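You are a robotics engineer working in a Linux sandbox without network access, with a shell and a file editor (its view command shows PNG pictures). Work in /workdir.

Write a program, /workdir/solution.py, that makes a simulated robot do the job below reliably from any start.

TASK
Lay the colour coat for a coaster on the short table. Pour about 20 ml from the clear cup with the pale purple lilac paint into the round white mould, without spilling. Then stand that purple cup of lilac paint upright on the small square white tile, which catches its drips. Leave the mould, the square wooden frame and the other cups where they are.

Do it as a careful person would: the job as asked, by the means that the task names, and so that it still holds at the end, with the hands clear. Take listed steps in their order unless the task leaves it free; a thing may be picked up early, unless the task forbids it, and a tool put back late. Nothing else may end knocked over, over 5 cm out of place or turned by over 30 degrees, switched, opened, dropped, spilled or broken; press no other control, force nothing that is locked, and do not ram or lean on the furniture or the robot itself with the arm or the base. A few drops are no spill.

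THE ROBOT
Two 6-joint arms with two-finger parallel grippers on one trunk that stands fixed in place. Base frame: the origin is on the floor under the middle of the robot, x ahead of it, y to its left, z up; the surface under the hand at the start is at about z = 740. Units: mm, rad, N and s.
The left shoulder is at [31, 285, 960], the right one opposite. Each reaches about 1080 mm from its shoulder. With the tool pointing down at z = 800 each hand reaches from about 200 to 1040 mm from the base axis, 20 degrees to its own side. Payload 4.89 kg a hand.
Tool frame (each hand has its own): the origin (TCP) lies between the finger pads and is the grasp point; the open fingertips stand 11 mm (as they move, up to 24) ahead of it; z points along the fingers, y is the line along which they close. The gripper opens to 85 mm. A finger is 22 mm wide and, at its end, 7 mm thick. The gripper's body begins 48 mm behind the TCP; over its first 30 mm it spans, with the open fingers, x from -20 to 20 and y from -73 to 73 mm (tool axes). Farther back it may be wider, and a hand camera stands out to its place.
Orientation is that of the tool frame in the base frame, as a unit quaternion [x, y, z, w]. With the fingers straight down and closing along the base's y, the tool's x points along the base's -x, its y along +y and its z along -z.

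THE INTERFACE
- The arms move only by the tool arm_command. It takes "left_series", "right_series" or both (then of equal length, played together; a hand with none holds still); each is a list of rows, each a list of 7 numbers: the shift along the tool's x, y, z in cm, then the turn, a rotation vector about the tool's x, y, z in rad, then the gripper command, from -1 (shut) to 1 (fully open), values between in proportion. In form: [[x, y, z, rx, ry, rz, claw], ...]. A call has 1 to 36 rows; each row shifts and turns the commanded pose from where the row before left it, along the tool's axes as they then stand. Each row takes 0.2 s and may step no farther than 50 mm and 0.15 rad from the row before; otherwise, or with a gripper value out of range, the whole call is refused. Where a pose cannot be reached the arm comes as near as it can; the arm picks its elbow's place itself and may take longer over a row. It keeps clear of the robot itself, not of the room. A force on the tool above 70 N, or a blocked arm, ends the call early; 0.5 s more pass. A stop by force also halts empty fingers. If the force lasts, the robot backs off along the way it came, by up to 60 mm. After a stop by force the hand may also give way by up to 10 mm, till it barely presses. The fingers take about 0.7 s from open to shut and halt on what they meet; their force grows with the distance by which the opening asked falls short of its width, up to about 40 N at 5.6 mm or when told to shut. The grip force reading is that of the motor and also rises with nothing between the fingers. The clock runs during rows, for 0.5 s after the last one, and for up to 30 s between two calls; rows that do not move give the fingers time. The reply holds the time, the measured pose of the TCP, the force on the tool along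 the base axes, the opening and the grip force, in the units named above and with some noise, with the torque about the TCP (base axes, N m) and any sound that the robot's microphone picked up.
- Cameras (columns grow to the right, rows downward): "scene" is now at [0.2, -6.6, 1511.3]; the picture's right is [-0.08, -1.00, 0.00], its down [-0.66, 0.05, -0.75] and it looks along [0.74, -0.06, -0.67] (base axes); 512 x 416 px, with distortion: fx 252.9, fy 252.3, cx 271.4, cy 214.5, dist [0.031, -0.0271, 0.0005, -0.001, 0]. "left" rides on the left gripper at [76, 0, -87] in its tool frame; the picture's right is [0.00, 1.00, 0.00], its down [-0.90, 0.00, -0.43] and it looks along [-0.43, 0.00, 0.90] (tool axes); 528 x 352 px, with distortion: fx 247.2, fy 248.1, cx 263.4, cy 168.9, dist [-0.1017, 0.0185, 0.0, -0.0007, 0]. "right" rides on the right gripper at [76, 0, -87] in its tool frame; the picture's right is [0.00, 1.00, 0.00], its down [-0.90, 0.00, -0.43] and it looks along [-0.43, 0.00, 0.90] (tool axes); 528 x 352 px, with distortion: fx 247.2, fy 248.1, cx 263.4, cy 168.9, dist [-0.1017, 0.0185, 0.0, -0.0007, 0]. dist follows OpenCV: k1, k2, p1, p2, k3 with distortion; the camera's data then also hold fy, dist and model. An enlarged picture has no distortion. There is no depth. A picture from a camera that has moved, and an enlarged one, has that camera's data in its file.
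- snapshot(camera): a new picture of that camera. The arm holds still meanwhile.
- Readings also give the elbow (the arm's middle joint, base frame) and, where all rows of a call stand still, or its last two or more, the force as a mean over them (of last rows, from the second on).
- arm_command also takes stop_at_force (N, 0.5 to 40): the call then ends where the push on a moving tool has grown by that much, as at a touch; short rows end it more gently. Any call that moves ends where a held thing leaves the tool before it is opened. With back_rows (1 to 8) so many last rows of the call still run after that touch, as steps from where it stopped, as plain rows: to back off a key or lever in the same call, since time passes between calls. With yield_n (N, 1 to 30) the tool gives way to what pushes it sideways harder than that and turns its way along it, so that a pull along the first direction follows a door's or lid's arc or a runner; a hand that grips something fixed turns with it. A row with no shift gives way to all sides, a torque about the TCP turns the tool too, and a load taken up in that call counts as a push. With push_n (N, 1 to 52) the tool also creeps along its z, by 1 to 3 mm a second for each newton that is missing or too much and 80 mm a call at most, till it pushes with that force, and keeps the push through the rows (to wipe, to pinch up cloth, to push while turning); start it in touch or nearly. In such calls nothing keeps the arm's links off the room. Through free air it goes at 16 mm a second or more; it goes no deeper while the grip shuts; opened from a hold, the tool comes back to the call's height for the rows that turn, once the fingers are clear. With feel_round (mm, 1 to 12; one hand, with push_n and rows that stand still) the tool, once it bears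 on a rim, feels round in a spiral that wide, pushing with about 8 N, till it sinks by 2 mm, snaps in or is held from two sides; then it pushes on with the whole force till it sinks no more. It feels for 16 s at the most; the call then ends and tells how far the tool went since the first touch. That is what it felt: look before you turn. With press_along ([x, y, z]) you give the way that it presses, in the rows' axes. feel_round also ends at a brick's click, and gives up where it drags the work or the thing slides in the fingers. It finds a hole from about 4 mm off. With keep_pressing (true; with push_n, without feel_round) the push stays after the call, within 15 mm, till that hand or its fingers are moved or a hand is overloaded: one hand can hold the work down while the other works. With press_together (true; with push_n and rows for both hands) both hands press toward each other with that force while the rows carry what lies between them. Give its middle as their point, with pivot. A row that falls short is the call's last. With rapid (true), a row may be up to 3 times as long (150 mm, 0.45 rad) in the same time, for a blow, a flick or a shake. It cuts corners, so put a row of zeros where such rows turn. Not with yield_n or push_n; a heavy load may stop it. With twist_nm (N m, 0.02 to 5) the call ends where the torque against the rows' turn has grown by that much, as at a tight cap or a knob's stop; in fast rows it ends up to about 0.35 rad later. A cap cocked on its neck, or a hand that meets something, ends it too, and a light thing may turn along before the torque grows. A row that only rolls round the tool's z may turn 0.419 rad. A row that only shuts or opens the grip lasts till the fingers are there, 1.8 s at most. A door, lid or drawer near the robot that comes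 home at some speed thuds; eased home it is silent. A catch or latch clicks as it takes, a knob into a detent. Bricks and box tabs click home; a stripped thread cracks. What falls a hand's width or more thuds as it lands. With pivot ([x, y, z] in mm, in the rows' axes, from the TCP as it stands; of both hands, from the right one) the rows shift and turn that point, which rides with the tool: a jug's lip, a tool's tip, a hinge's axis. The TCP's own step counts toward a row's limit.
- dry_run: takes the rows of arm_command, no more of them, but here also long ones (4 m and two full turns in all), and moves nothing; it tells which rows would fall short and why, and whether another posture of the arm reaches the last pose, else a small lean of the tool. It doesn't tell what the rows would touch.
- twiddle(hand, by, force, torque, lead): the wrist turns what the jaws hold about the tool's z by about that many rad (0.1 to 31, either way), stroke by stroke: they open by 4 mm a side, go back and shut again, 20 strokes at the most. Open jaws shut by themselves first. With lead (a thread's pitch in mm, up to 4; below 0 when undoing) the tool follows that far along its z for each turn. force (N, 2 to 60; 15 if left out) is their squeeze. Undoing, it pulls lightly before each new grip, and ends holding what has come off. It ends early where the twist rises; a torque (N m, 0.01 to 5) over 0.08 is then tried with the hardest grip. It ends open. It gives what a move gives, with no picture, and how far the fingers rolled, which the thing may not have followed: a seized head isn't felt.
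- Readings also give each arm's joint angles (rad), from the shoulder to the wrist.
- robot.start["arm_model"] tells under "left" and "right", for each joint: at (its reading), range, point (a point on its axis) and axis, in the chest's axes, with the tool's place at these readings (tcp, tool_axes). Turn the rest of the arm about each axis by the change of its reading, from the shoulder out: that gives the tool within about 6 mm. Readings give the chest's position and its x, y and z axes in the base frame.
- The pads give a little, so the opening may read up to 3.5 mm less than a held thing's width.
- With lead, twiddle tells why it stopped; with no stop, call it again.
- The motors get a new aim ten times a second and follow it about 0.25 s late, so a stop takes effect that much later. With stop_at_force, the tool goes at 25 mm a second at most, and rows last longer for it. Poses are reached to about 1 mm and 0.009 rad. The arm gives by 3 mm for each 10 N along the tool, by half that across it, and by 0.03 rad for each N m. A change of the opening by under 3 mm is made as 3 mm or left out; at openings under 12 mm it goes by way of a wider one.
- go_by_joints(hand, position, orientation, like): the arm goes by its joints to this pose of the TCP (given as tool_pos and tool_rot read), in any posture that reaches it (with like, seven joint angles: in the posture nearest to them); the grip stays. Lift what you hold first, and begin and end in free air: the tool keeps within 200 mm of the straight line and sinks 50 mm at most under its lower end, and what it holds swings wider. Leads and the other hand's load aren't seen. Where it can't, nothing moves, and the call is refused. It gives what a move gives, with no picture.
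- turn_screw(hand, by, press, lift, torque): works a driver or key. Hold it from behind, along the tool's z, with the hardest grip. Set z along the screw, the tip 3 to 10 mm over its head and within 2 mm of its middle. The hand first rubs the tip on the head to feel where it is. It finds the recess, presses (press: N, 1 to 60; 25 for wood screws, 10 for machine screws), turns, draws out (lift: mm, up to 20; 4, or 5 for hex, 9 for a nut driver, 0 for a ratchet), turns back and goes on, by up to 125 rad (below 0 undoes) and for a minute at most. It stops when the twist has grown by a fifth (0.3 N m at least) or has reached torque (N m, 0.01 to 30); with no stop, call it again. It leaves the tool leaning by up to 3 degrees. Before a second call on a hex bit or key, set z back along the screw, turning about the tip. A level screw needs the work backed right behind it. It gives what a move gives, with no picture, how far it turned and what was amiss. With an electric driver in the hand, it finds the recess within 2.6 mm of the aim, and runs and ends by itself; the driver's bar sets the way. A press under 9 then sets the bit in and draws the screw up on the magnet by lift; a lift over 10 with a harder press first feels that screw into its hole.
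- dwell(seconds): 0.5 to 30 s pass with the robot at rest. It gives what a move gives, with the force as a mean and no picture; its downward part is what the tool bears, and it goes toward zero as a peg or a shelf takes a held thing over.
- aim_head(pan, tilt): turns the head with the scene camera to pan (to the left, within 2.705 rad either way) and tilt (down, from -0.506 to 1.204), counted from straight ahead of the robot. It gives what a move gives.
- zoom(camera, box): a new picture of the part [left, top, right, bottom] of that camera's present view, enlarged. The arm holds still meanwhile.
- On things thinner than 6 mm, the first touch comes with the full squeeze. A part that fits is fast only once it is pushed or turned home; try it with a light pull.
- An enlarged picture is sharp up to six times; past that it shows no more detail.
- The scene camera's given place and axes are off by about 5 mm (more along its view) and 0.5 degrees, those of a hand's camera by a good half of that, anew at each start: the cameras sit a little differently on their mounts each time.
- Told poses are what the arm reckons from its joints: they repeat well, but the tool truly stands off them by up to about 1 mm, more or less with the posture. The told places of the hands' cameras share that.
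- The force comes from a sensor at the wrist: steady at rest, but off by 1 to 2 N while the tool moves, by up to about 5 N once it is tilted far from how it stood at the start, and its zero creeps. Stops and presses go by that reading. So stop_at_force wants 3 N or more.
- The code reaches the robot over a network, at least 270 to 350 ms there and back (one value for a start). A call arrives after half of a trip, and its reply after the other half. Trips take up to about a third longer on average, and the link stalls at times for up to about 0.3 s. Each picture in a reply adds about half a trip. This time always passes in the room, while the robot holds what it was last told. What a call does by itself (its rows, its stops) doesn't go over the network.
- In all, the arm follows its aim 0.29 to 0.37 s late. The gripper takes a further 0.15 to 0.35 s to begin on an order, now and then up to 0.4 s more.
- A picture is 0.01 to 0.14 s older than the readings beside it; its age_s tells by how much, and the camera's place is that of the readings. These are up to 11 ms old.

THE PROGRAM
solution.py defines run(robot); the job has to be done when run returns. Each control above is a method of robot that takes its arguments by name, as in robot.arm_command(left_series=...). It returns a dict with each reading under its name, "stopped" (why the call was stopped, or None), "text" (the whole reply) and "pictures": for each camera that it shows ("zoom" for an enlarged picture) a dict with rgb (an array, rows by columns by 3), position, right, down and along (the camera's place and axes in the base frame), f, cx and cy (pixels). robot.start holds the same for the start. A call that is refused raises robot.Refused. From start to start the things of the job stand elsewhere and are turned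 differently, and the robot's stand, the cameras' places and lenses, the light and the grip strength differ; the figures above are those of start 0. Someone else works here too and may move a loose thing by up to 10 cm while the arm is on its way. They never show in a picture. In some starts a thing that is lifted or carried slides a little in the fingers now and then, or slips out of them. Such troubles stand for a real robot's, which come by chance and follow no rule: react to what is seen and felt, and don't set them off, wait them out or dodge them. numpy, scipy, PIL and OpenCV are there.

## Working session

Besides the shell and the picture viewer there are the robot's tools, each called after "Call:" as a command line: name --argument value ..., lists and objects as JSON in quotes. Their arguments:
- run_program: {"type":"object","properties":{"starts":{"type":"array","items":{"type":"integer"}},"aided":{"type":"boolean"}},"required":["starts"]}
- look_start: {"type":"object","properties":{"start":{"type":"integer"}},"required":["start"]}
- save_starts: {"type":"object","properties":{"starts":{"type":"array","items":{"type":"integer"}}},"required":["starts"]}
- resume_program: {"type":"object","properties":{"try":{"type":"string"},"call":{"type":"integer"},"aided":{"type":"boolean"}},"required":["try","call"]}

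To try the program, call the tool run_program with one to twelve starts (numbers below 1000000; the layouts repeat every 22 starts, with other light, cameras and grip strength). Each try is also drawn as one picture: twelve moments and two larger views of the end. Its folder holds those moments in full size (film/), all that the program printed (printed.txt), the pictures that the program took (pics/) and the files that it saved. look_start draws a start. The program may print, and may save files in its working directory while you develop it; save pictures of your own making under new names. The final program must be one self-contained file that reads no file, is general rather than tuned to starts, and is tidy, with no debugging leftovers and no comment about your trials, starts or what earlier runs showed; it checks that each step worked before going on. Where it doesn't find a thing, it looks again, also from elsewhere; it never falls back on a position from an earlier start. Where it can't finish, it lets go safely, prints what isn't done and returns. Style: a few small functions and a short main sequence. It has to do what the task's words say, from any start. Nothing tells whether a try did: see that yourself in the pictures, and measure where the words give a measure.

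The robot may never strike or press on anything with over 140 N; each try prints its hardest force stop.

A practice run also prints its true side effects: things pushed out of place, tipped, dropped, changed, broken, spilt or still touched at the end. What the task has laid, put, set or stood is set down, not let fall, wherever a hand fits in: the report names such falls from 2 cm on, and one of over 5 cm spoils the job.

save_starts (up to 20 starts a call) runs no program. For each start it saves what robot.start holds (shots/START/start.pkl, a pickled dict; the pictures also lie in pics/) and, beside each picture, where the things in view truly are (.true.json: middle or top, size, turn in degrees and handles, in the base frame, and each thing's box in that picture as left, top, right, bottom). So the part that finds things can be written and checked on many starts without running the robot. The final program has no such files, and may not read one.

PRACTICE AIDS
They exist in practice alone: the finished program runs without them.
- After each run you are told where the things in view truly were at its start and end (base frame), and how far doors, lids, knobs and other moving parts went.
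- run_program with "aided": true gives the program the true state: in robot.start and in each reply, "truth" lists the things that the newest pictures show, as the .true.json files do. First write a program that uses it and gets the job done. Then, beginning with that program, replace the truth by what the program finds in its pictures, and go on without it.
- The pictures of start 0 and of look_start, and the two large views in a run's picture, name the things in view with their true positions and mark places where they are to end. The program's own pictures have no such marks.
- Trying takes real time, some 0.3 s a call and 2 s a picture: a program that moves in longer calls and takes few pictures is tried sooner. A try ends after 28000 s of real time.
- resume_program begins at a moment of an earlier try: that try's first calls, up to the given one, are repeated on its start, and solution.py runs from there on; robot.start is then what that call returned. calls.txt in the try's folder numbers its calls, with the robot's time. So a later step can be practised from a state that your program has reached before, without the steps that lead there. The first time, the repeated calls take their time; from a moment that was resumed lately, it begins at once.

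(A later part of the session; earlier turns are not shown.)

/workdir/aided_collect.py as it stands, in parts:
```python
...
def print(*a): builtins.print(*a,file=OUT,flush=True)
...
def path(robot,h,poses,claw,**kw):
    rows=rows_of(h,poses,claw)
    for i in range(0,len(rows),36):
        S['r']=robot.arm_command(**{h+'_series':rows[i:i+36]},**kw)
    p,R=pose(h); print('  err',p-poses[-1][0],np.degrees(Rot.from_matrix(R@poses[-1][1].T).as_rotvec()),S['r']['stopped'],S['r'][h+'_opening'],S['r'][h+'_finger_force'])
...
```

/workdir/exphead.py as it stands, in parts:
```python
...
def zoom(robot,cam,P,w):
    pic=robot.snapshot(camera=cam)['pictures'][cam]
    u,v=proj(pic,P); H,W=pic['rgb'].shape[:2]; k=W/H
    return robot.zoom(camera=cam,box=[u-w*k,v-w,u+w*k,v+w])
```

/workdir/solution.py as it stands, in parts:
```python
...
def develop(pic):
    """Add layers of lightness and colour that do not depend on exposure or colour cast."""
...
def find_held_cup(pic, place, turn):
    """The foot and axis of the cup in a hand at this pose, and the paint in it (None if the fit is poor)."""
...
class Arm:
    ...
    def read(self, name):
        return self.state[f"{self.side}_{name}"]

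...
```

Call:
run_program --starts '[300,301,302,303,304,305,306,307,308,309,310]'

```text
start 300: the program ran to its end; ended at 179 s after 102 calls; force stops 0; side effects: none; picture: runs/042_start300/film.png
truly, at the start (base frame, mm): paint cup middle [640.0, -192.0, 783.0], turned 173.0 degrees; coaster mold middle [770.0, 65.0, 752.0], turned -90.0 degrees; ceramic tile middle [998.0, 97.0, 743.0], turned -50.0 degrees; paint cup middle [842.0, -263.0, 783.0], turned -25.0 degrees; paint cup middle [838.0, -331.0, 783.0], turned 9.0 degrees; painting on push pins middle [818.0, 334.0, 764.0], turned -90.0 degrees; paint cup middle [863.0, -189.0, 783.0], turned -141.0 degrees
truly, at the end (base frame, mm): paint cup middle [995.0, 97.0, 790.0], turned -160.0 degrees; coaster mold middle [770.0, 65.0, 752.0], turned -90.0 degrees; ceramic tile middle [998.0, 97.0, 743.0], turned -50.0 degrees; painting on push pins middle [799.0, -536.0, 764.0], turned -90.0 degrees; painting on push pins middle [818.0, 334.0, 764.0], turned -90.0 degrees; paint cup middle [838.0, -331.0, 783.0], turned 9.0 degrees; paint cup middle [842.0, -263.0, 783.0], turned -25.0 degrees
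Poured about 20.5 ml; the cup stands on the tile.

start 301: the program ran to its end; ended at 176 s after 104 calls; force stops 0; side effects: none; picture: runs/042_start301/film.png
truly, at the start (base frame, mm): paint cup middle [729.0, -127.0, 783.0], turned 156.0 degrees; coaster mold middle [770.0, 65.0, 752.0], turned -90.0 degrees; ceramic tile middle [1009.0, 38.0, 743.0], turned 179.0 degrees; unpinned stretcher frame middle [770.0, 65.0, 749.0], turned -90.0 degrees
truly, at the end (base frame, mm): paint cup middle [1004.0, 37.0, 790.0], turned 176.0 degrees; coaster mold middle [770.0, 65.0, 752.0], turned -90.0 degrees; ceramic tile middle [1009.0, 38.0, 743.0], turned 179.0 degrees; painting on push pins middle [800.0, -536.0, 764.0], turned -90.0 degrees; painting on push pins middle [818.0, 334.0, 764.0], turned -90.0 degrees; paint cup middle [838.0, -331.0, 783.0], turned 9.0 degrees; paint cup middle [842.0, -263.0, 783.0], turned -25.0 degrees
Poured about 20.5 ml; the cup stands on the tile.

start 302: the program ran to its end; ended at 177 s after 104 calls; force stops 0; side effects: none; picture: runs/042_start302/film.png
truly, at the start (base frame, mm): paint cup middle [660.0, -178.0, 783.0], turned -130.0 degrees; coaster mold middle [770.0, 15.0, 752.0], turned -90.0 degrees; ceramic tile middle [995.0, 2.0, 743.0], turned 64.0 degrees; paint cup middle [842.0, -313.0, 783.0], turned -25.0 degrees; paint cup middle [838.0, -381.0, 783.0], turned 9.0 degrees; paint cup middle [863.0, -239.0, 783.0], turned -141.0 degrees; painting on push pins middle [818.0, 284.0, 764.0], turned -90.0 degrees; paint cup middle [913.0, -402.0, 783.0], turned 83.0 degrees; painting on push pins middle [799.0, -586.0, 764.0], turned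 -90.0 degrees; paint cup middle [933.0, -226.0, 783.0], turned -38.0 degrees; paint cup middle [956.0, -296.0, 783.0], turned -105.0 degrees; paint cup middle [958.0, -155.0, 783.0], turned -163.0 degrees; paint cup middle [1000.0, -398.0, 783.0], turned 135.0 degrees; unpinned stretcher frame middle [770.0, 15.0, 749.0], turned -90.0 degrees
truly, at the end (base frame, mm): paint cup middle [990.0, 2.0, 790.0], turned -130.0 degrees; coaster mold middle [770.0, 15.0, 752.0], turned -90.0 degrees; ceramic tile middle [995.0, 2.0, 743.0], turned 64.0 degrees; painting on push pins middle [799.0, -586.0, 764.0], turned -90.0 degrees; paint cup middle [838.0, -381.0, 783.0], turned 9.0 degrees; painting on push pins middle [818.0, 284.0, 764.0], turned -90.0 degrees; paint cup middle [842.0, -313.0, 783.0], turned -25.0 degrees
Poured about 20.3 ml; the cup stands on the tile.

start 303: the program ran to its end; ended at 170 s after 106 calls; force stops 0; side effects: none; picture: runs/042_start303/film.png
truly, at the start (base frame, mm): paint cup middle [721.0, -273.0, 783.0], turned 134.0 degrees; coaster mold middle [770.0, 15.0, 752.0], turned -90.0 degrees; ceramic tile middle [985.0, 48.0, 743.0], turned 0.0 degrees; paint cup middle [842.0, -313.0, 783.0], turned -25.0 degrees; paint cup middle [838.0, -381.0, 783.0], turned 9.0 degrees; paint cup middle [864.0, -239.0, 783.0], turned -141.0 degrees; unpinned stretcher frame middle [770.0, 15.0, 749.0], turned -90.0 degrees; painting on push pins middle [800.0, -586.0, 764.0], turned -90.0 degrees; paint cup middle [913.0, -402.0, 783.0], turned 83.0 degrees; painting on push pins middle [818.0, 284.0, 764.0], turned -90.0 degrees
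truly, at the end (base frame, mm): paint cup middle [982.0, 48.0, 790.0], turned 153.0 degrees; coaster mold middle [770.0, 15.0, 752.0], turned -90.0 degrees; ceramic tile middle [985.0, 48.0, 743.0], turned 0.0 degrees; painting on push pins middle [800.0, -586.0, 764.0], turned -90.0 degrees; paint cup middle [838.0, -381.0, 783.0], turned 9.0 degrees; painting on push pins middle [818.0, 284.0, 764.0], turned -90.0 degrees; paint cup middle [842.0, -313.0, 783.0], turned -25.0 degrees
Poured about 19.8 ml; the cup stands on the tile.

start 304: the program ran to its end; ended at 202 s after 122 calls; force stops 0; side effects: none; picture: runs/042_start304/film.png
truly, at the start (base frame, mm): paint cup middle [789.0, -247.0, 783.0], turned 45.0 degrees; coaster mold middle [820.0, 65.0, 752.0], turned -90.0 degrees; ceramic tile middle [1024.0, 76.0, 743.0], turned 84.0 degrees; paint cup middle [888.0, -331.0, 783.0], turned 9.0 degrees; painting on push pins middle [849.0, -536.0, 764.0], turned -90.0 degrees; unpinned stretcher frame middle [820.0, 65.0, 749.0], turned -90.0 degrees; paint cup middle [892.0, -263.0, 783.0], turned -25.0 degrees; painting on push pins middle [868.0, 333.0, 764.0], turned -90.0 degrees; paint cup middle [963.0, -352.0, 783.0], turned 83.0 degrees; paint cup middle [913.0, -189.0, 783.0], turned -141.0 degrees; paint cup middle [1006.0, -246.0, 783.0], turned -105.0 degrees; paint cup middle [1050.0, -348.0, 783.0], turned 135.0 degrees; paint cup middle [983.0, -176.0, 783.0], turned -38.0 degrees
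truly, at the end (base frame, mm): paint cup middle [1019.0, 77.0, 790.0], turned 67.0 degrees; coaster mold middle [820.0, 65.0, 752.0], turned -90.0 degrees; ceramic tile middle [1024.0, 76.0, 743.0], turned 84.0 degrees; painting on push pins middle [849.0, -536.0, 764.0], turned -90.0 degrees; painting on push pins middle [868.0, 333.0, 764.0], turned -90.0 degrees; paint cup middle [888.0, -331.0, 783.0], turned 9.0 degrees
Poured about 21.4 ml; the cup stands on the tile.

start 305: the program ran to its end; ended at 169 s after 102 calls; force stops 0; side effects: none; picture: runs/042_start305/film.png
truly, at the start (base frame, mm): paint cup middle [735.0, -206.0, 783.0], turned 64.0 degrees; coaster mold middle [770.0, 15.0, 752.0], turned -90.0 degrees; ceramic tile middle [952.0, -42.0, 743.0], turned -81.0 degrees; painting on push pins middle [818.0, 284.0, 764.0], turned -90.0 degrees; unpinned stretcher frame middle [770.0, 15.0, 749.0], turned -90.0 degrees
truly, at the end (base frame, mm): paint cup middle [948.0, -42.0, 790.0], turned 76.0 degrees; coaster mold middle [770.0, 15.0, 752.0], turned -90.0 degrees; ceramic tile middle [952.0, -42.0, 743.0], turned -81.0 degrees; painting on push pins middle [799.0, -586.0, 764.0], turned -90.0 degrees; paint cup middle [838.0, -381.0, 783.0], turned 9.0 degrees; painting on push pins middle [818.0, 284.0, 764.0], turned -90.0 degrees; paint cup middle [842.0, -313.0, 783.0], turned -25.0 degrees
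Poured about 19.7 ml; the cup stands on the tile.

start 306: the program ran to its end; ended at 180 s after 110 calls; force stops 0; side effects: none; picture: runs/042_start306/film.png
truly, at the start (base frame, mm): paint cup middle [738.0, -173.0, 783.0], turned 138.0 degrees; coaster mold middle [770.0, 15.0, 752.0], turned -90.0 degrees; ceramic tile middle [1038.0, -26.0, 743.0], turned -106.0 degrees; painting on push pins middle [818.0, 284.0, 764.0], turned -90.0 degrees; paint cup middle [842.0, -313.0, 783.0], turned -25.0 degrees; paint cup middle [838.0, -381.0, 783.0], turned 9.0 degrees; paint cup middle [863.0, -239.0, 783.0], turned -141.0 degrees; unpinned stretcher frame middle [770.0, 15.0, 749.0], turned -90.0 degrees; paint cup middle [933.0, -226.0, 783.0], turned -38.0 degrees; paint cup middle [913.0, -402.0, 783.0], turned 83.0 degrees
truly, at the end (base frame, mm): paint cup middle [1035.0, -27.0, 790.0], turned 163.0 degrees; coaster mold middle [770.0, 15.0, 752.0], turned -90.0 degrees; ceramic tile middle [1038.0, -26.0, 743.0], turned -106.0 degrees; painting on push pins middle [799.0, -586.0, 764.0], turned -90.0 degrees; paint cup middle [838.0, -381.0, 783.0], turned 9.0 degrees; painting on push pins middle [818.0, 284.0, 764.0], turned -90.0 degrees; paint cup middle [842.0, -313.0, 783.0], turned -25.0 degrees
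Poured about 20.0 ml; the cup stands on the tile.

start 307: the program ran to its end; ended at 183 s after 114 calls; force stops 0; side effects: none; picture: runs/042_start307/film.png
truly, at the start (base frame, mm): paint cup middle [675.0, -38.0, 783.0], turned 177.0 degrees; coaster mold middle [770.0, 115.0, 752.0], turned -90.0 degrees; ceramic tile middle [1050.0, 136.0, 743.0], turned 67.0 degrees; paint cup middle [842.0, -213.0, 783.0], turned -25.0 degrees; painting on push pins middle [818.0, 384.0, 764.0], turned -90.0 degrees; paint cup middle [864.0, -139.0, 783.0], turned -141.0 degrees; paint cup middle [838.0, -281.0, 783.0], turned 9.0 degrees; unpinned stretcher frame middle [770.0, 115.0, 749.0], turned -90.0 degrees
truly, at the end (base frame, mm): paint cup middle [1048.0, 135.0, 790.0], turned -171.0 degrees; coaster mold middle [770.0, 115.0, 752.0], turned -90.0 degrees; ceramic tile middle [1050.0, 136.0, 743.0], turned 67.0 degrees; painting on push pins middle [799.0, -486.0, 764.0], turned -90.0 degrees; painting on push pins middle [818.0, 384.0, 764.0], turned -90.0 degrees; paint cup middle [838.0, -281.0, 783.0], turned 9.0 degrees
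Poured about 19.1 ml; the cup stands on the tile.

start 308: the program ran to its end; ended at 179 s after 108 calls; force stops 0; side effects: none; picture: runs/042_start308/film.png
truly, at the start (base frame, mm): paint cup middle [730.0, -301.0, 783.0], turned -71.0 degrees; coaster mold middle [770.0, 15.0, 752.0], turned -90.0 degrees; ceramic tile middle [1028.0, -24.0, 743.0], turned -131.0 degrees; painting on push pins middle [818.0, 284.0, 764.0], turned -90.0 degrees; paint cup middle [842.0, -313.0, 783.0], turned -25.0 degrees; paint cup middle [838.0, -381.0, 783.0], turned 9.0 degrees; unpinned stretcher frame middle [770.0, 15.0, 749.0], turned -90.0 degrees; paint cup middle [863.0, -239.0, 783.0], turned -141.0 degrees
truly, at the end (base frame, mm): paint cup middle [1025.0, -26.0, 790.0], turned -50.0 degrees; coaster mold middle [770.0, 15.0, 752.0], turned -90.0 degrees; ceramic tile middle [1028.0, -24.0, 743.0], turned -131.0 degrees; painting on push pins middle [799.0, -586.0, 764.0], turned -90.0 degrees; paint cup middle [838.0, -381.0, 783.0], turned 9.0 degrees; painting on push pins middle [818.0, 284.0, 764.0], turned -90.0 degrees; paint cup middle [842.0, -313.0, 783.0], turned -25.0 degrees
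Poured about 21.2 ml; the cup stands on the tile.

start 309: the program ran to its end; ended at 170 s after 102 calls; force stops 0; side effects: none; picture: runs/042_start309/film.png
truly, at the start (base frame, mm): paint cup middle [780.0, -85.0, 783.0], turned 2.0 degrees; coaster mold middle [770.0, 65.0, 752.0], turned -90.0 degrees; ceramic tile middle [1016.0, 60.0, 743.0], turned -115.0 degrees; paint cup middle [842.0, -263.0, 783.0], turned -25.0 degrees; paint cup middle [863.0, -189.0, 783.0], turned -141.0 degrees; paint cup middle [838.0, -331.0, 783.0], turned 9.0 degrees; painting on push pins middle [818.0, 334.0, 764.0], turned -90.0 degrees; paint cup middle [933.0, -176.0, 783.0], turned -38.0 degrees; paint cup middle [913.0, -352.0, 783.0], turned 83.0 degrees; paint cup middle [956.0, -246.0, 783.0], turned -105.0 degrees; paint cup middle [958.0, -105.0, 783.0], turned -163.0 degrees; unpinned stretcher frame middle [770.0, 65.0, 749.0], turned -90.0 degrees; painting on push pins middle [799.0, -536.0, 764.0], turned -90.0 degrees; paint cup middle [1002.0, -172.0, 783.0], turned 14.0 degrees
truly, at the end (base frame, mm): paint cup middle [1013.0, 60.0, 790.0], turned 6.0 degrees; coaster mold middle [770.0, 65.0, 752.0], turned -90.0 degrees; ceramic tile middle [1016.0, 60.0, 743.0], turned -115.0 degrees; painting on push pins middle [799.0, -536.0, 764.0], turned -90.0 degrees; painting on push pins middle [818.0, 334.0, 764.0], turned -90.0 degrees; paint cup middle [838.0, -331.0, 783.0], turned 9.0 degrees; paint cup middle [842.0, -263.0, 783.0], turned -25.0 degrees
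Poured about 20.8 ml; the cup stands on the tile.

start 310: the program ran to its end; ended at 181 s after 102 calls; force stops 0; side effects: none; picture: runs/042_start310/film.png
truly, at the start (base frame, mm): paint cup middle [795.0, -84.0, 783.0], turned -35.0 degrees; coaster mold middle [820.0, 115.0, 752.0], turned -90.0 degrees; ceramic tile middle [1024.0, 128.0, 743.0], turned 161.0 degrees; painting on push pins middle [868.0, 383.0, 764.0], turned -90.0 degrees; unpinned stretcher frame middle [820.0, 115.0, 749.0], turned -90.0 degrees
truly, at the end (base frame, mm): paint cup middle [1020.0, 127.0, 790.0], turned -23.0 degrees; coaster mold middle [820.0, 115.0, 752.0], turned -90.0 degrees; ceramic tile middle [1024.0, 128.0, 743.0], turned 161.0 degrees; painting on push pins middle [849.0, -486.0, 764.0], turned -90.0 degrees; painting on push pins middle [868.0, 383.0, 764.0], turned -90.0 degrees
Poured about 19.8 ml; the cup stands on the tile.
```

Call:
run_program --starts '[311,312,313,314,315,316,317,318,319,320,321]'

```text
start 311: the program ran to its end; ended at 169 s after 104 calls; force stops 0; side effects: none; picture: runs/043_start311/film.png
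truly, at the start (base frame, mm): paint cup middle [693.0, -125.0, 783.0], turned 129.0 degrees; coaster mold middle [770.0, 65.0, 752.0], turned -90.0 degrees; ceramic tile middle [1038.0, 19.0, 743.0], turned -147.0 degrees; painting on push pins middle [818.0, 334.0, 764.0], turned -90.0 degrees; unpinned stretcher frame middle [770.0, 65.0, 749.0], turned -90.0 degrees; paint cup middle [842.0, -263.0, 783.0], turned -25.0 degrees; paint cup middle [863.0, -189.0, 783.0], turned -141.0 degrees; paint cup middle [838.0, -331.0, 783.0], turned 9.0 degrees
truly, at the end (base frame, mm): paint cup middle [1034.0, 20.0, 790.0], turned 122.0 degrees; coaster mold middle [770.0, 65.0, 752.0], turned -90.0 degrees; ceramic tile middle [1038.0, 19.0, 743.0], turned -147.0 degrees; painting on push pins middle [799.0, -536.0, 764.0], turned -90.0 degrees; painting on push pins middle [818.0, 334.0, 764.0], turned -90.0 degrees; paint cup middle [838.0, -331.0, 783.0], turned 9.0 degrees; paint cup middle [842.0, -263.0, 783.0], turned -25.0 degrees
Poured about 20.4 ml; the cup stands on the tile.

start 312: the program ran to its end; ended at 187 s after 112 calls; force stops 0; side effects: none; picture: runs/043_start312/film.png
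truly, at the start (base frame, mm): paint cup middle [709.0, -182.0, 783.0], turned -161.0 degrees; coaster mold middle [770.0, 115.0, 752.0], turned -90.0 degrees; ceramic tile middle [1010.0, 100.0, 743.0], turned -111.0 degrees; painting on push pins middle [818.0, 384.0, 764.0], turned -90.0 degrees; unpinned stretcher frame middle [770.0, 115.0, 749.0], turned -90.0 degrees; paint cup middle [842.0, -213.0, 783.0], turned -25.0 degrees; paint cup middle [838.0, -281.0, 783.0], turned 9.0 degrees; paint cup middle [864.0, -139.0, 783.0], turned -141.0 degrees
truly, at the end (base frame, mm): paint cup middle [1006.0, 100.0, 790.0], turned -137.0 degrees; coaster mold middle [770.0, 115.0, 752.0], turned -90.0 degrees; ceramic tile middle [1010.0, 100.0, 743.0], turned -111.0 degrees; painting on push pins middle [800.0, -486.0, 764.0], turned -90.0 degrees; painting on push pins middle [818.0, 384.0, 764.0], turned -90.0 degrees; paint cup middle [838.0, -281.0, 783.0], turned 9.0 degrees
Poured about 19.9 ml; the cup stands on the tile.

start 313: the program ran to its end; ended at 184 s after 108 calls; force stops 0; side effects: none; picture: runs/043_start313/film.png
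truly, at the start (base frame, mm): paint cup middle [668.0, -153.0, 783.0], turned -86.0 degrees; coaster mold middle [770.0, 65.0, 752.0], turned -90.0 degrees; ceramic tile middle [974.0, 82.0, 743.0], turned -36.0 degrees; paint cup middle [842.0, -263.0, 783.0], turned -25.0 degrees; paint cup middle [838.0, -331.0, 783.0], turned 9.0 degrees; paint cup middle [863.0, -189.0, 783.0], turned -141.0 degrees; unpinned stretcher frame middle [770.0, 65.0, 749.0], turned -90.0 degrees; painting on push pins middle [818.0, 334.0, 764.0], turned -90.0 degrees; paint cup middle [913.0, -352.0, 783.0], turned 83.0 degrees
truly, at the end (base frame, mm): paint cup middle [970.0, 82.0, 790.0], turned -67.0 degrees; coaster mold middle [770.0, 65.0, 752.0], turned -90.0 degrees; ceramic tile middle [974.0, 82.0, 743.0], turned -36.0 degrees; painting on push pins middle [799.0, -536.0, 764.0], turned -90.0 degrees; painting on push pins middle [818.0, 334.0, 764.0], turned -90.0 degrees; paint cup middle [838.0, -331.0, 783.0], turned 9.0 degrees; paint cup middle [842.0, -263.0, 783.0], turned -25.0 degrees
Poured about 21.9 ml; the cup stands on the tile.

start 314: the program ran to its end; ended at 182 s after 108 calls; force stops 0; side effects: none; picture: runs/043_start314/film.png
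truly, at the start (base frame, mm): paint cup middle [704.0, -197.0, 783.0], turned 101.0 degrees; coaster mold middle [770.0, 65.0, 752.0], turned -90.0 degrees; ceramic tile middle [990.0, 103.0, 743.0], turned 71.0 degrees; painting on push pins middle [818.0, 334.0, 764.0], turned -90.0 degrees; unpinned stretcher frame middle [770.0, 65.0, 749.0], turned -90.0 degrees; paint cup middle [842.0, -263.0, 783.0], turned -25.0 degrees; paint cup middle [863.0, -189.0, 783.0], turned -141.0 degrees; paint cup middle [838.0, -331.0, 783.0], turned 9.0 degrees
truly, at the end (base frame, mm): paint cup middle [985.0, 104.0, 790.0], turned 122.0 degrees; coaster mold middle [770.0, 65.0, 752.0], turned -90.0 degrees; ceramic tile middle [990.0, 103.0, 743.0], turned 71.0 degrees; painting on push pins middle [799.0, -536.0, 764.0], turned -90.0 degrees; painting on push pins middle [818.0, 334.0, 764.0], turned -90.0 degrees; paint cup middle [838.0, -331.0, 783.0], turned 9.0 degrees; paint cup middle [842.0, -263.0, 783.0], turned -25.0 degrees
Poured about 20.7 ml; the cup stands on the tile.

start 315: the program ran to its end; ended at 183 s after 102 calls; force stops 0; side effects: none; picture: runs/043_start315/film.png
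truly, at the start (base frame, mm): paint cup middle [699.0, -163.0, 783.0], turned 14.0 degrees; coaster mold middle [770.0, 65.0, 752.0], turned -90.0 degrees; ceramic tile middle [1025.0, 56.0, 743.0], turned -95.0 degrees; unpinned stretcher frame middle [770.0, 65.0, 749.0], turned -90.0 degrees; painting on push pins middle [818.0, 334.0, 764.0], turned -90.0 degrees
truly, at the end (base frame, mm): paint cup middle [1020.0, 56.0, 790.0], turned 35.0 degrees; coaster mold middle [770.0, 65.0, 752.0], turned -90.0 degrees; ceramic tile middle [1025.0, 56.0, 743.0], turned -95.0 degrees; painting on push pins middle [799.0, -536.0, 764.0], turned -90.0 degrees; painting on push pins middle [818.0, 334.0, 764.0], turned -90.0 degrees; paint cup middle [838.0, -331.0, 783.0], turned 9.0 degrees; paint cup middle [842.0, -263.0, 783.0], turned -25.0 degrees
Poured about 20.0 ml; the cup stands on the tile.

start 316: the program ran to its end; ended at 172 s after 104 calls; force stops 0; side effects: none; picture: runs/043_start316/film.png
truly, at the start (base frame, mm): paint cup middle [708.0, -134.0, 783.0], turned 128.0 degrees; coaster mold middle [770.0, 65.0, 752.0], turned -90.0 degrees; ceramic tile middle [1051.0, 110.0, 743.0], turned -30.0 degrees; painting on push pins middle [818.0, 334.0, 764.0], turned -90.0 degrees; unpinned stretcher frame middle [770.0, 65.0, 749.0], turned -90.0 degrees
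truly, at the end (base frame, mm): paint cup middle [1047.0, 110.0, 790.0], turned 142.0 degrees; coaster mold middle [770.0, 65.0, 752.0], turned -90.0 degrees; ceramic tile middle [1051.0, 110.0, 743.0], turned -30.0 degrees; painting on push pins middle [799.0, -536.0, 764.0], turned -90.0 degrees; painting on push pins middle [818.0, 334.0, 764.0], turned -90.0 degrees; paint cup middle [838.0, -331.0, 783.0], turned 9.0 degrees; paint cup middle [842.0, -263.0, 783.0], turned -25.0 degrees
Poured about 21.6 ml; the cup stands on the tile.

start 317: the program ran to its end; ended at 203 s after 116 calls; force stops 0; side effects: none; picture: runs/043_start317/film.png
truly, at the start (base frame, mm): paint cup middle [766.0, -151.0, 783.0], turned -106.0 degrees; coaster mold middle [770.0, 15.0, 752.0], turned -90.0 degrees; ceramic tile middle [1040.0, -49.0, 743.0], turned -92.0 degrees; paint cup middle [842.0, -313.0, 783.0], turned -25.0 degrees; paint cup middle [838.0, -381.0, 783.0], turned 9.0 degrees; paint cup middle [863.0, -239.0, 783.0], turned -141.0 degrees; painting on push pins middle [818.0, 284.0, 764.0], turned -90.0 degrees; paint cup middle [913.0, -402.0, 783.0], turned 83.0 degrees; paint cup middle [933.0, -226.0, 783.0], turned -38.0 degrees; paint cup middle [956.0, -296.0, 783.0], turned -105.0 degrees; painting on push pins middle [799.0, -586.0, 764.0], turned -90.0 degrees; paint cup middle [958.0, -155.0, 783.0], turned -163.0 degrees; unpinned stretcher frame middle [770.0, 15.0, 749.0], turned -90.0 degrees; paint cup middle [1002.0, -222.0, 783.0], turned 14.0 degrees; paint cup middle [1000.0, -398.0, 783.0], turned 135.0 degrees
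truly, at the end (base frame, mm): paint cup middle [1038.0, -49.0, 790.0], turned -92.0 degrees; coaster mold middle [770.0, 15.0, 752.0], turned -90.0 degrees; ceramic tile middle [1040.0, -49.0, 743.0], turned -92.0 degrees; painting on push pins middle [799.0, -586.0, 764.0], turned -90.0 degrees; paint cup middle [838.0, -381.0, 783.0], turned 9.0 degrees; painting on push pins middle [818.0, 284.0, 764.0], turned -90.0 degrees; paint cup middle [842.0, -313.0, 783.0], turned -25.0 degrees
Poured about 20.3 ml; the cup stands on the tile.

start 318: the program ran to its end; ended at 209 s after 122 calls; force stops 0; side effects: none; picture: runs/043_start318/film.png
truly, at the start (base frame, mm): paint cup middle [788.0, -89.0, 783.0], turned 164.0 degrees; coaster mold middle [820.0, 115.0, 752.0], turned -90.0 degrees; ceramic tile middle [1047.0, 99.0, 743.0], turned 101.0 degrees; painting on push pins middle [868.0, 384.0, 764.0], turned -90.0 degrees; unpinned stretcher frame middle [820.0, 115.0, 749.0], turned -90.0 degrees
truly, at the end (base frame, mm): paint cup middle [1042.0, 98.0, 790.0], turned -179.0 degrees; coaster mold middle [820.0, 115.0, 752.0], turned -90.0 degrees; ceramic tile middle [1047.0, 99.0, 743.0], turned 101.0 degrees; painting on push pins middle [850.0, -486.0, 764.0], turned -90.0 degrees; painting on push pins middle [868.0, 384.0, 764.0], turned -90.0 degrees
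Poured about 19.1 ml; the cup stands on the tile.

start 319: the program ran to its end; ended at 172 s after 107 calls; force stops 0; side effects: none; picture: runs/043_start319/film.png
truly, at the start (base frame, mm): paint cup middle [655.0, -115.0, 783.0], turned -162.0 degrees; coaster mold middle [770.0, 65.0, 752.0], turned -90.0 degrees; ceramic tile middle [1065.0, 94.0, 743.0], turned -175.0 degrees; painting on push pins middle [818.0, 334.0, 764.0], turned -90.0 degrees; unpinned stretcher frame middle [770.0, 65.0, 749.0], turned -90.0 degrees; paint cup middle [838.0, -331.0, 783.0], turned 9.0 degrees; paint cup middle [842.0, -263.0, 783.0], turned -25.0 degrees
truly, at the end (base frame, mm): paint cup middle [1061.0, 95.0, 790.0], turned -160.0 degrees; coaster mold middle [770.0, 65.0, 752.0], turned -90.0 degrees; ceramic tile middle [1065.0, 94.0, 743.0], turned -175.0 degrees; painting on push pins middle [799.0, -536.0, 764.0], turned -90.0 degrees; painting on push pins middle [818.0, 334.0, 764.0], turned -90.0 degrees; paint cup middle [838.0, -331.0, 783.0], turned 9.0 degrees; paint cup middle [842.0, -263.0, 783.0], turned -25.0 degrees
Poured about 21.8 ml; the cup stands on the tile.

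start 320: the program ran to its end; ended at 177 s after 104 calls; force stops 0; side effects: none; picture: runs/043_start320/film.png
truly, at the start (base frame, mm): paint cup middle [871.0, -145.0, 783.0], turned 1.0 degrees; coaster mold middle [820.0, 15.0, 752.0], turned -90.0 degrees; ceramic tile middle [995.0, -40.0, 743.0], turned 169.0 degrees; painting on push pins middle [868.0, 283.0, 764.0], turned -90.0 degrees; unpinned stretcher frame middle [820.0, 15.0, 749.0], turned -90.0 degrees; paint cup middle [892.0, -313.0, 783.0], turned -25.0 degrees; paint cup middle [888.0, -381.0, 783.0], turned 9.0 degrees; paint cup middle [913.0, -239.0, 783.0], turned -141.0 degrees
truly, at the end (base frame, mm): paint cup middle [990.0, -40.0, 790.0], turned 3.0 degrees; coaster mold middle [820.0, 15.0, 752.0], turned -90.0 degrees; ceramic tile middle [995.0, -40.0, 743.0], turned 169.0 degrees; painting on push pins middle [849.0, -586.0, 764.0], turned -90.0 degrees; paint cup middle [888.0, -381.0, 783.0], turned 9.0 degrees
Poured about 20.2 ml; the cup stands on the tile.

start 321: the program ran to its end; ended at 189 s after 108 calls; force stops 0; side effects: none; picture: runs/043_start321/film.png
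truly, at the start (base frame, mm): paint cup middle [726.0, -257.0, 783.0], turned -167.0 degrees; coaster mold middle [770.0, 65.0, 752.0], turned -90.0 degrees; ceramic tile middle [1031.0, 56.0, 743.0], turned 120.0 degrees; paint cup middle [838.0, -331.0, 783.0], turned 9.0 degrees; paint cup middle [842.0, -263.0, 783.0], turned -25.0 degrees; painting on push pins middle [799.0, -536.0, 764.0], turned -90.0 degrees; paint cup middle [913.0, -352.0, 783.0], turned 83.0 degrees; paint cup middle [863.0, -189.0, 783.0], turned -141.0 degrees; paint cup middle [956.0, -246.0, 783.0], turned -105.0 degrees; painting on push pins middle [818.0, 334.0, 764.0], turned -90.0 degrees; paint cup middle [933.0, -176.0, 783.0], turned -38.0 degrees; paint cup middle [1000.0, -348.0, 783.0], turned 135.0 degrees; unpinned stretcher frame middle [770.0, 65.0, 749.0], turned -90.0 degrees
truly, at the end (base frame, mm): paint cup middle [1027.0, 56.0, 790.0], turned -153.0 degrees; coaster mold middle [770.0, 65.0, 752.0], turned -90.0 degrees; ceramic tile middle [1031.0, 56.0, 743.0], turned 120.0 degrees; painting on push pins middle [799.0, -536.0, 764.0], turned -90.0 degrees; painting on push pins middle [818.0, 334.0, 764.0], turned -90.0 degrees; paint cup middle [838.0, -331.0, 783.0], turned 9.0 degrees; paint cup middle [842.0, -263.0, 783.0], turned -25.0 degrees
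Poured about 19.6 ml; the cup stands on the tile.
```

```bash
cd /workdir && cmp solution.py runs/043_start321/solution.py && cmp solution.py runs/042_start300/solution.py && echo same && cat > /tmp/fin.py <<'EOF'
import sys, glob, json, numpy as np
sys.path.insert(0,'/workdir')
import solution as S
from PIL import Image, ImageDraw
def meta(f): return json.load(open(f[:-4]+'.json'))
def load(f):
    p={k:(np.array(v) if isinstance(v,list) else v) for k,v in meta(f).items()}
    p['rgb']=np.array(Image.open(f).convert('RGB')); return p
def paint(f):
    p=S.develop(load(f))
    cam=np.column_stack([p['right'],p['down'],p['along']])
    mount=np.column_stack([[0,1,0],[-0.902,0,-0.432],[-0.432,0,0.902]])
    turn=cam@mount.T; place=p['position']-turn@np.array([76,0,-87.])
    return S.find_held_cup(p,place,turn)[2]
o=Image.new('RGB',(8*200,6*150))
for i,d in enumerate(sorted(glob.glob('runs/04[23]_start*'))):
    z=sorted(glob.glob(d+'/pics/*zoom.png'))
    pud=[f for f in z if meta(f)['along'][2]<-0.8][-1]
    watcher=[f for f in sorted(glob.glob(d+'/pics/*.png')) if 'zoom' not in f and 'scene' not in f and '000_' not in f and meta(f)['along'][2]<-0.85]
    side='left' if 'right' in watcher[0] else 'right'
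    own=sorted(glob.glob(d+f'/pics/*_{side}.png'))
    before=[f for f in own if f<watcher[0]][-1]; after=[f for f in own if f<watcher[-1]][-1]
    a,b=paint(before),paint(after)
    said=open(d+'/printed.txt').read().split()[2]
    print(d[-3:],'puddle',said,'level drop',None if not(a and b) else round(a-b,1))
    for k,f in enumerate((pud,z[-1])):
        im=Image.open(f).convert('RGB'); w,h=im.size; im=im.crop((w//2-h*2//3,0,w//2+h*2//3,h)).resize((200,150))
        ImageDraw.Draw(im).text((3,3),f'{d[-3:]} {said}' if k==0 else d[-3:],fill=(255,0,0)); o.paste(im,(((2*i+k)%8)*200,((2*i+k)//8)*150))
o.save('/tmp/fin.png')
EOF
python3 /tmp/fin.py
```

```text
same
300 puddle 20.5 level drop 21.3
301 puddle 20.5 level drop 18.8
302 puddle 20.3 level drop 21.9
303 puddle 19.8 level drop 18.0
304 puddle 21.4 level drop 20.2
305 puddle 19.7 level drop 20.0
306 puddle 20.0 level drop 21.1
307 puddle 19.1 level drop 19.4
308 puddle 21.2 level drop 19.1
309 puddle 20.8 level drop 19.9
310 puddle 19.8 level drop 17.8
311 puddle 20.4 level drop 18.1
312 puddle 19.9 level drop 19.6
313 puddle 21.9 level drop 20.7
314 puddle 20.7 level drop 21.0
315 puddle 20.0 level drop 18.3
316 puddle 21.6 level drop 18.7
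317 puddle 20.3 level drop 19.5
318 puddle 19.1 level drop 18.7
319 puddle 21.8 level drop 21.3
320 puddle 20.2 level drop 19.7
321 puddle 19.6 level drop 19.9
```

View /tmp/fin.png

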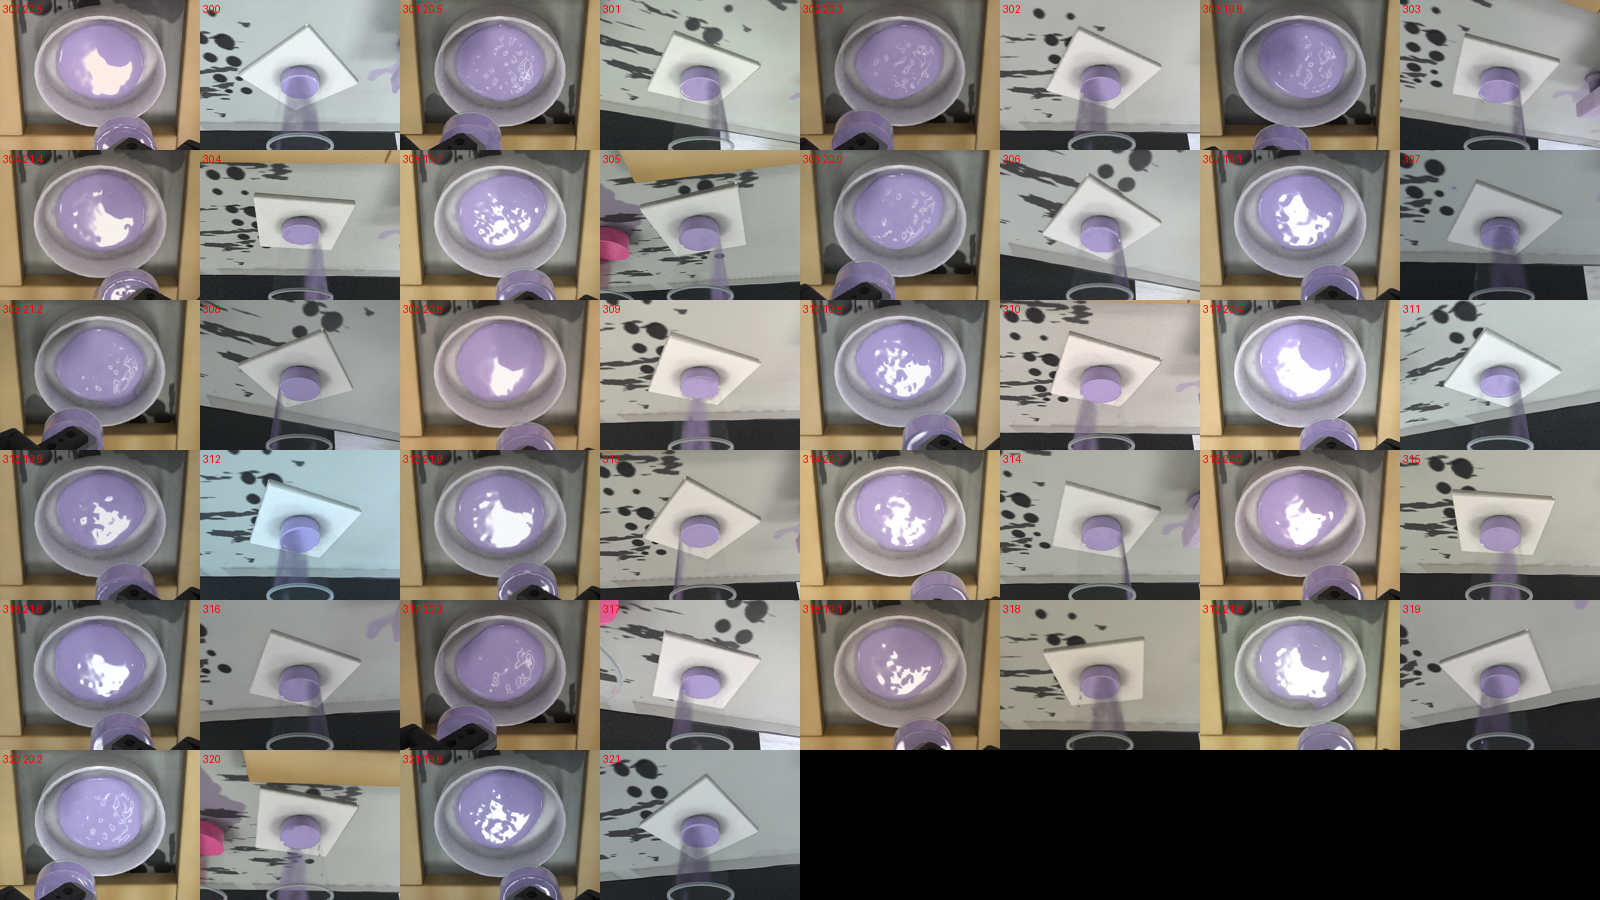

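```bash
cd /workdir && python3 -c "
import glob
from PIL import Image, ImageDraw
z=sorted(glob.glob('runs/042_start307/pics/*zoom.png'))
a=Image.open(z[0]).convert('RGB'); a=a.crop((130,100,330,233)).resize((528,352),Image.LANCZOS)
ims=[a,Image.open(z[-2]).convert('RGB'),Image.open(z[-1]).convert('RGB')]
o=Image.new('RGB',(528*3,352))
for i,im in enumerate(ims): o.paste(im.resize((528,352)),(i*528,0))
o.save('/tmp/d307.png')
"; grep -n "DBG\|dbg\|truth\|open(" solution.py
```

```text
(no output)
```

View /tmp/d307.png

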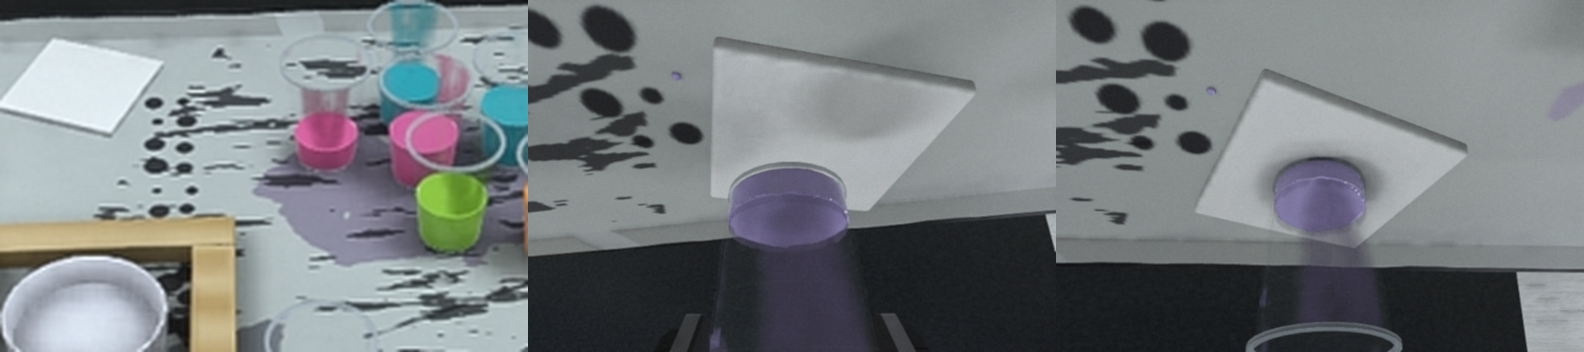

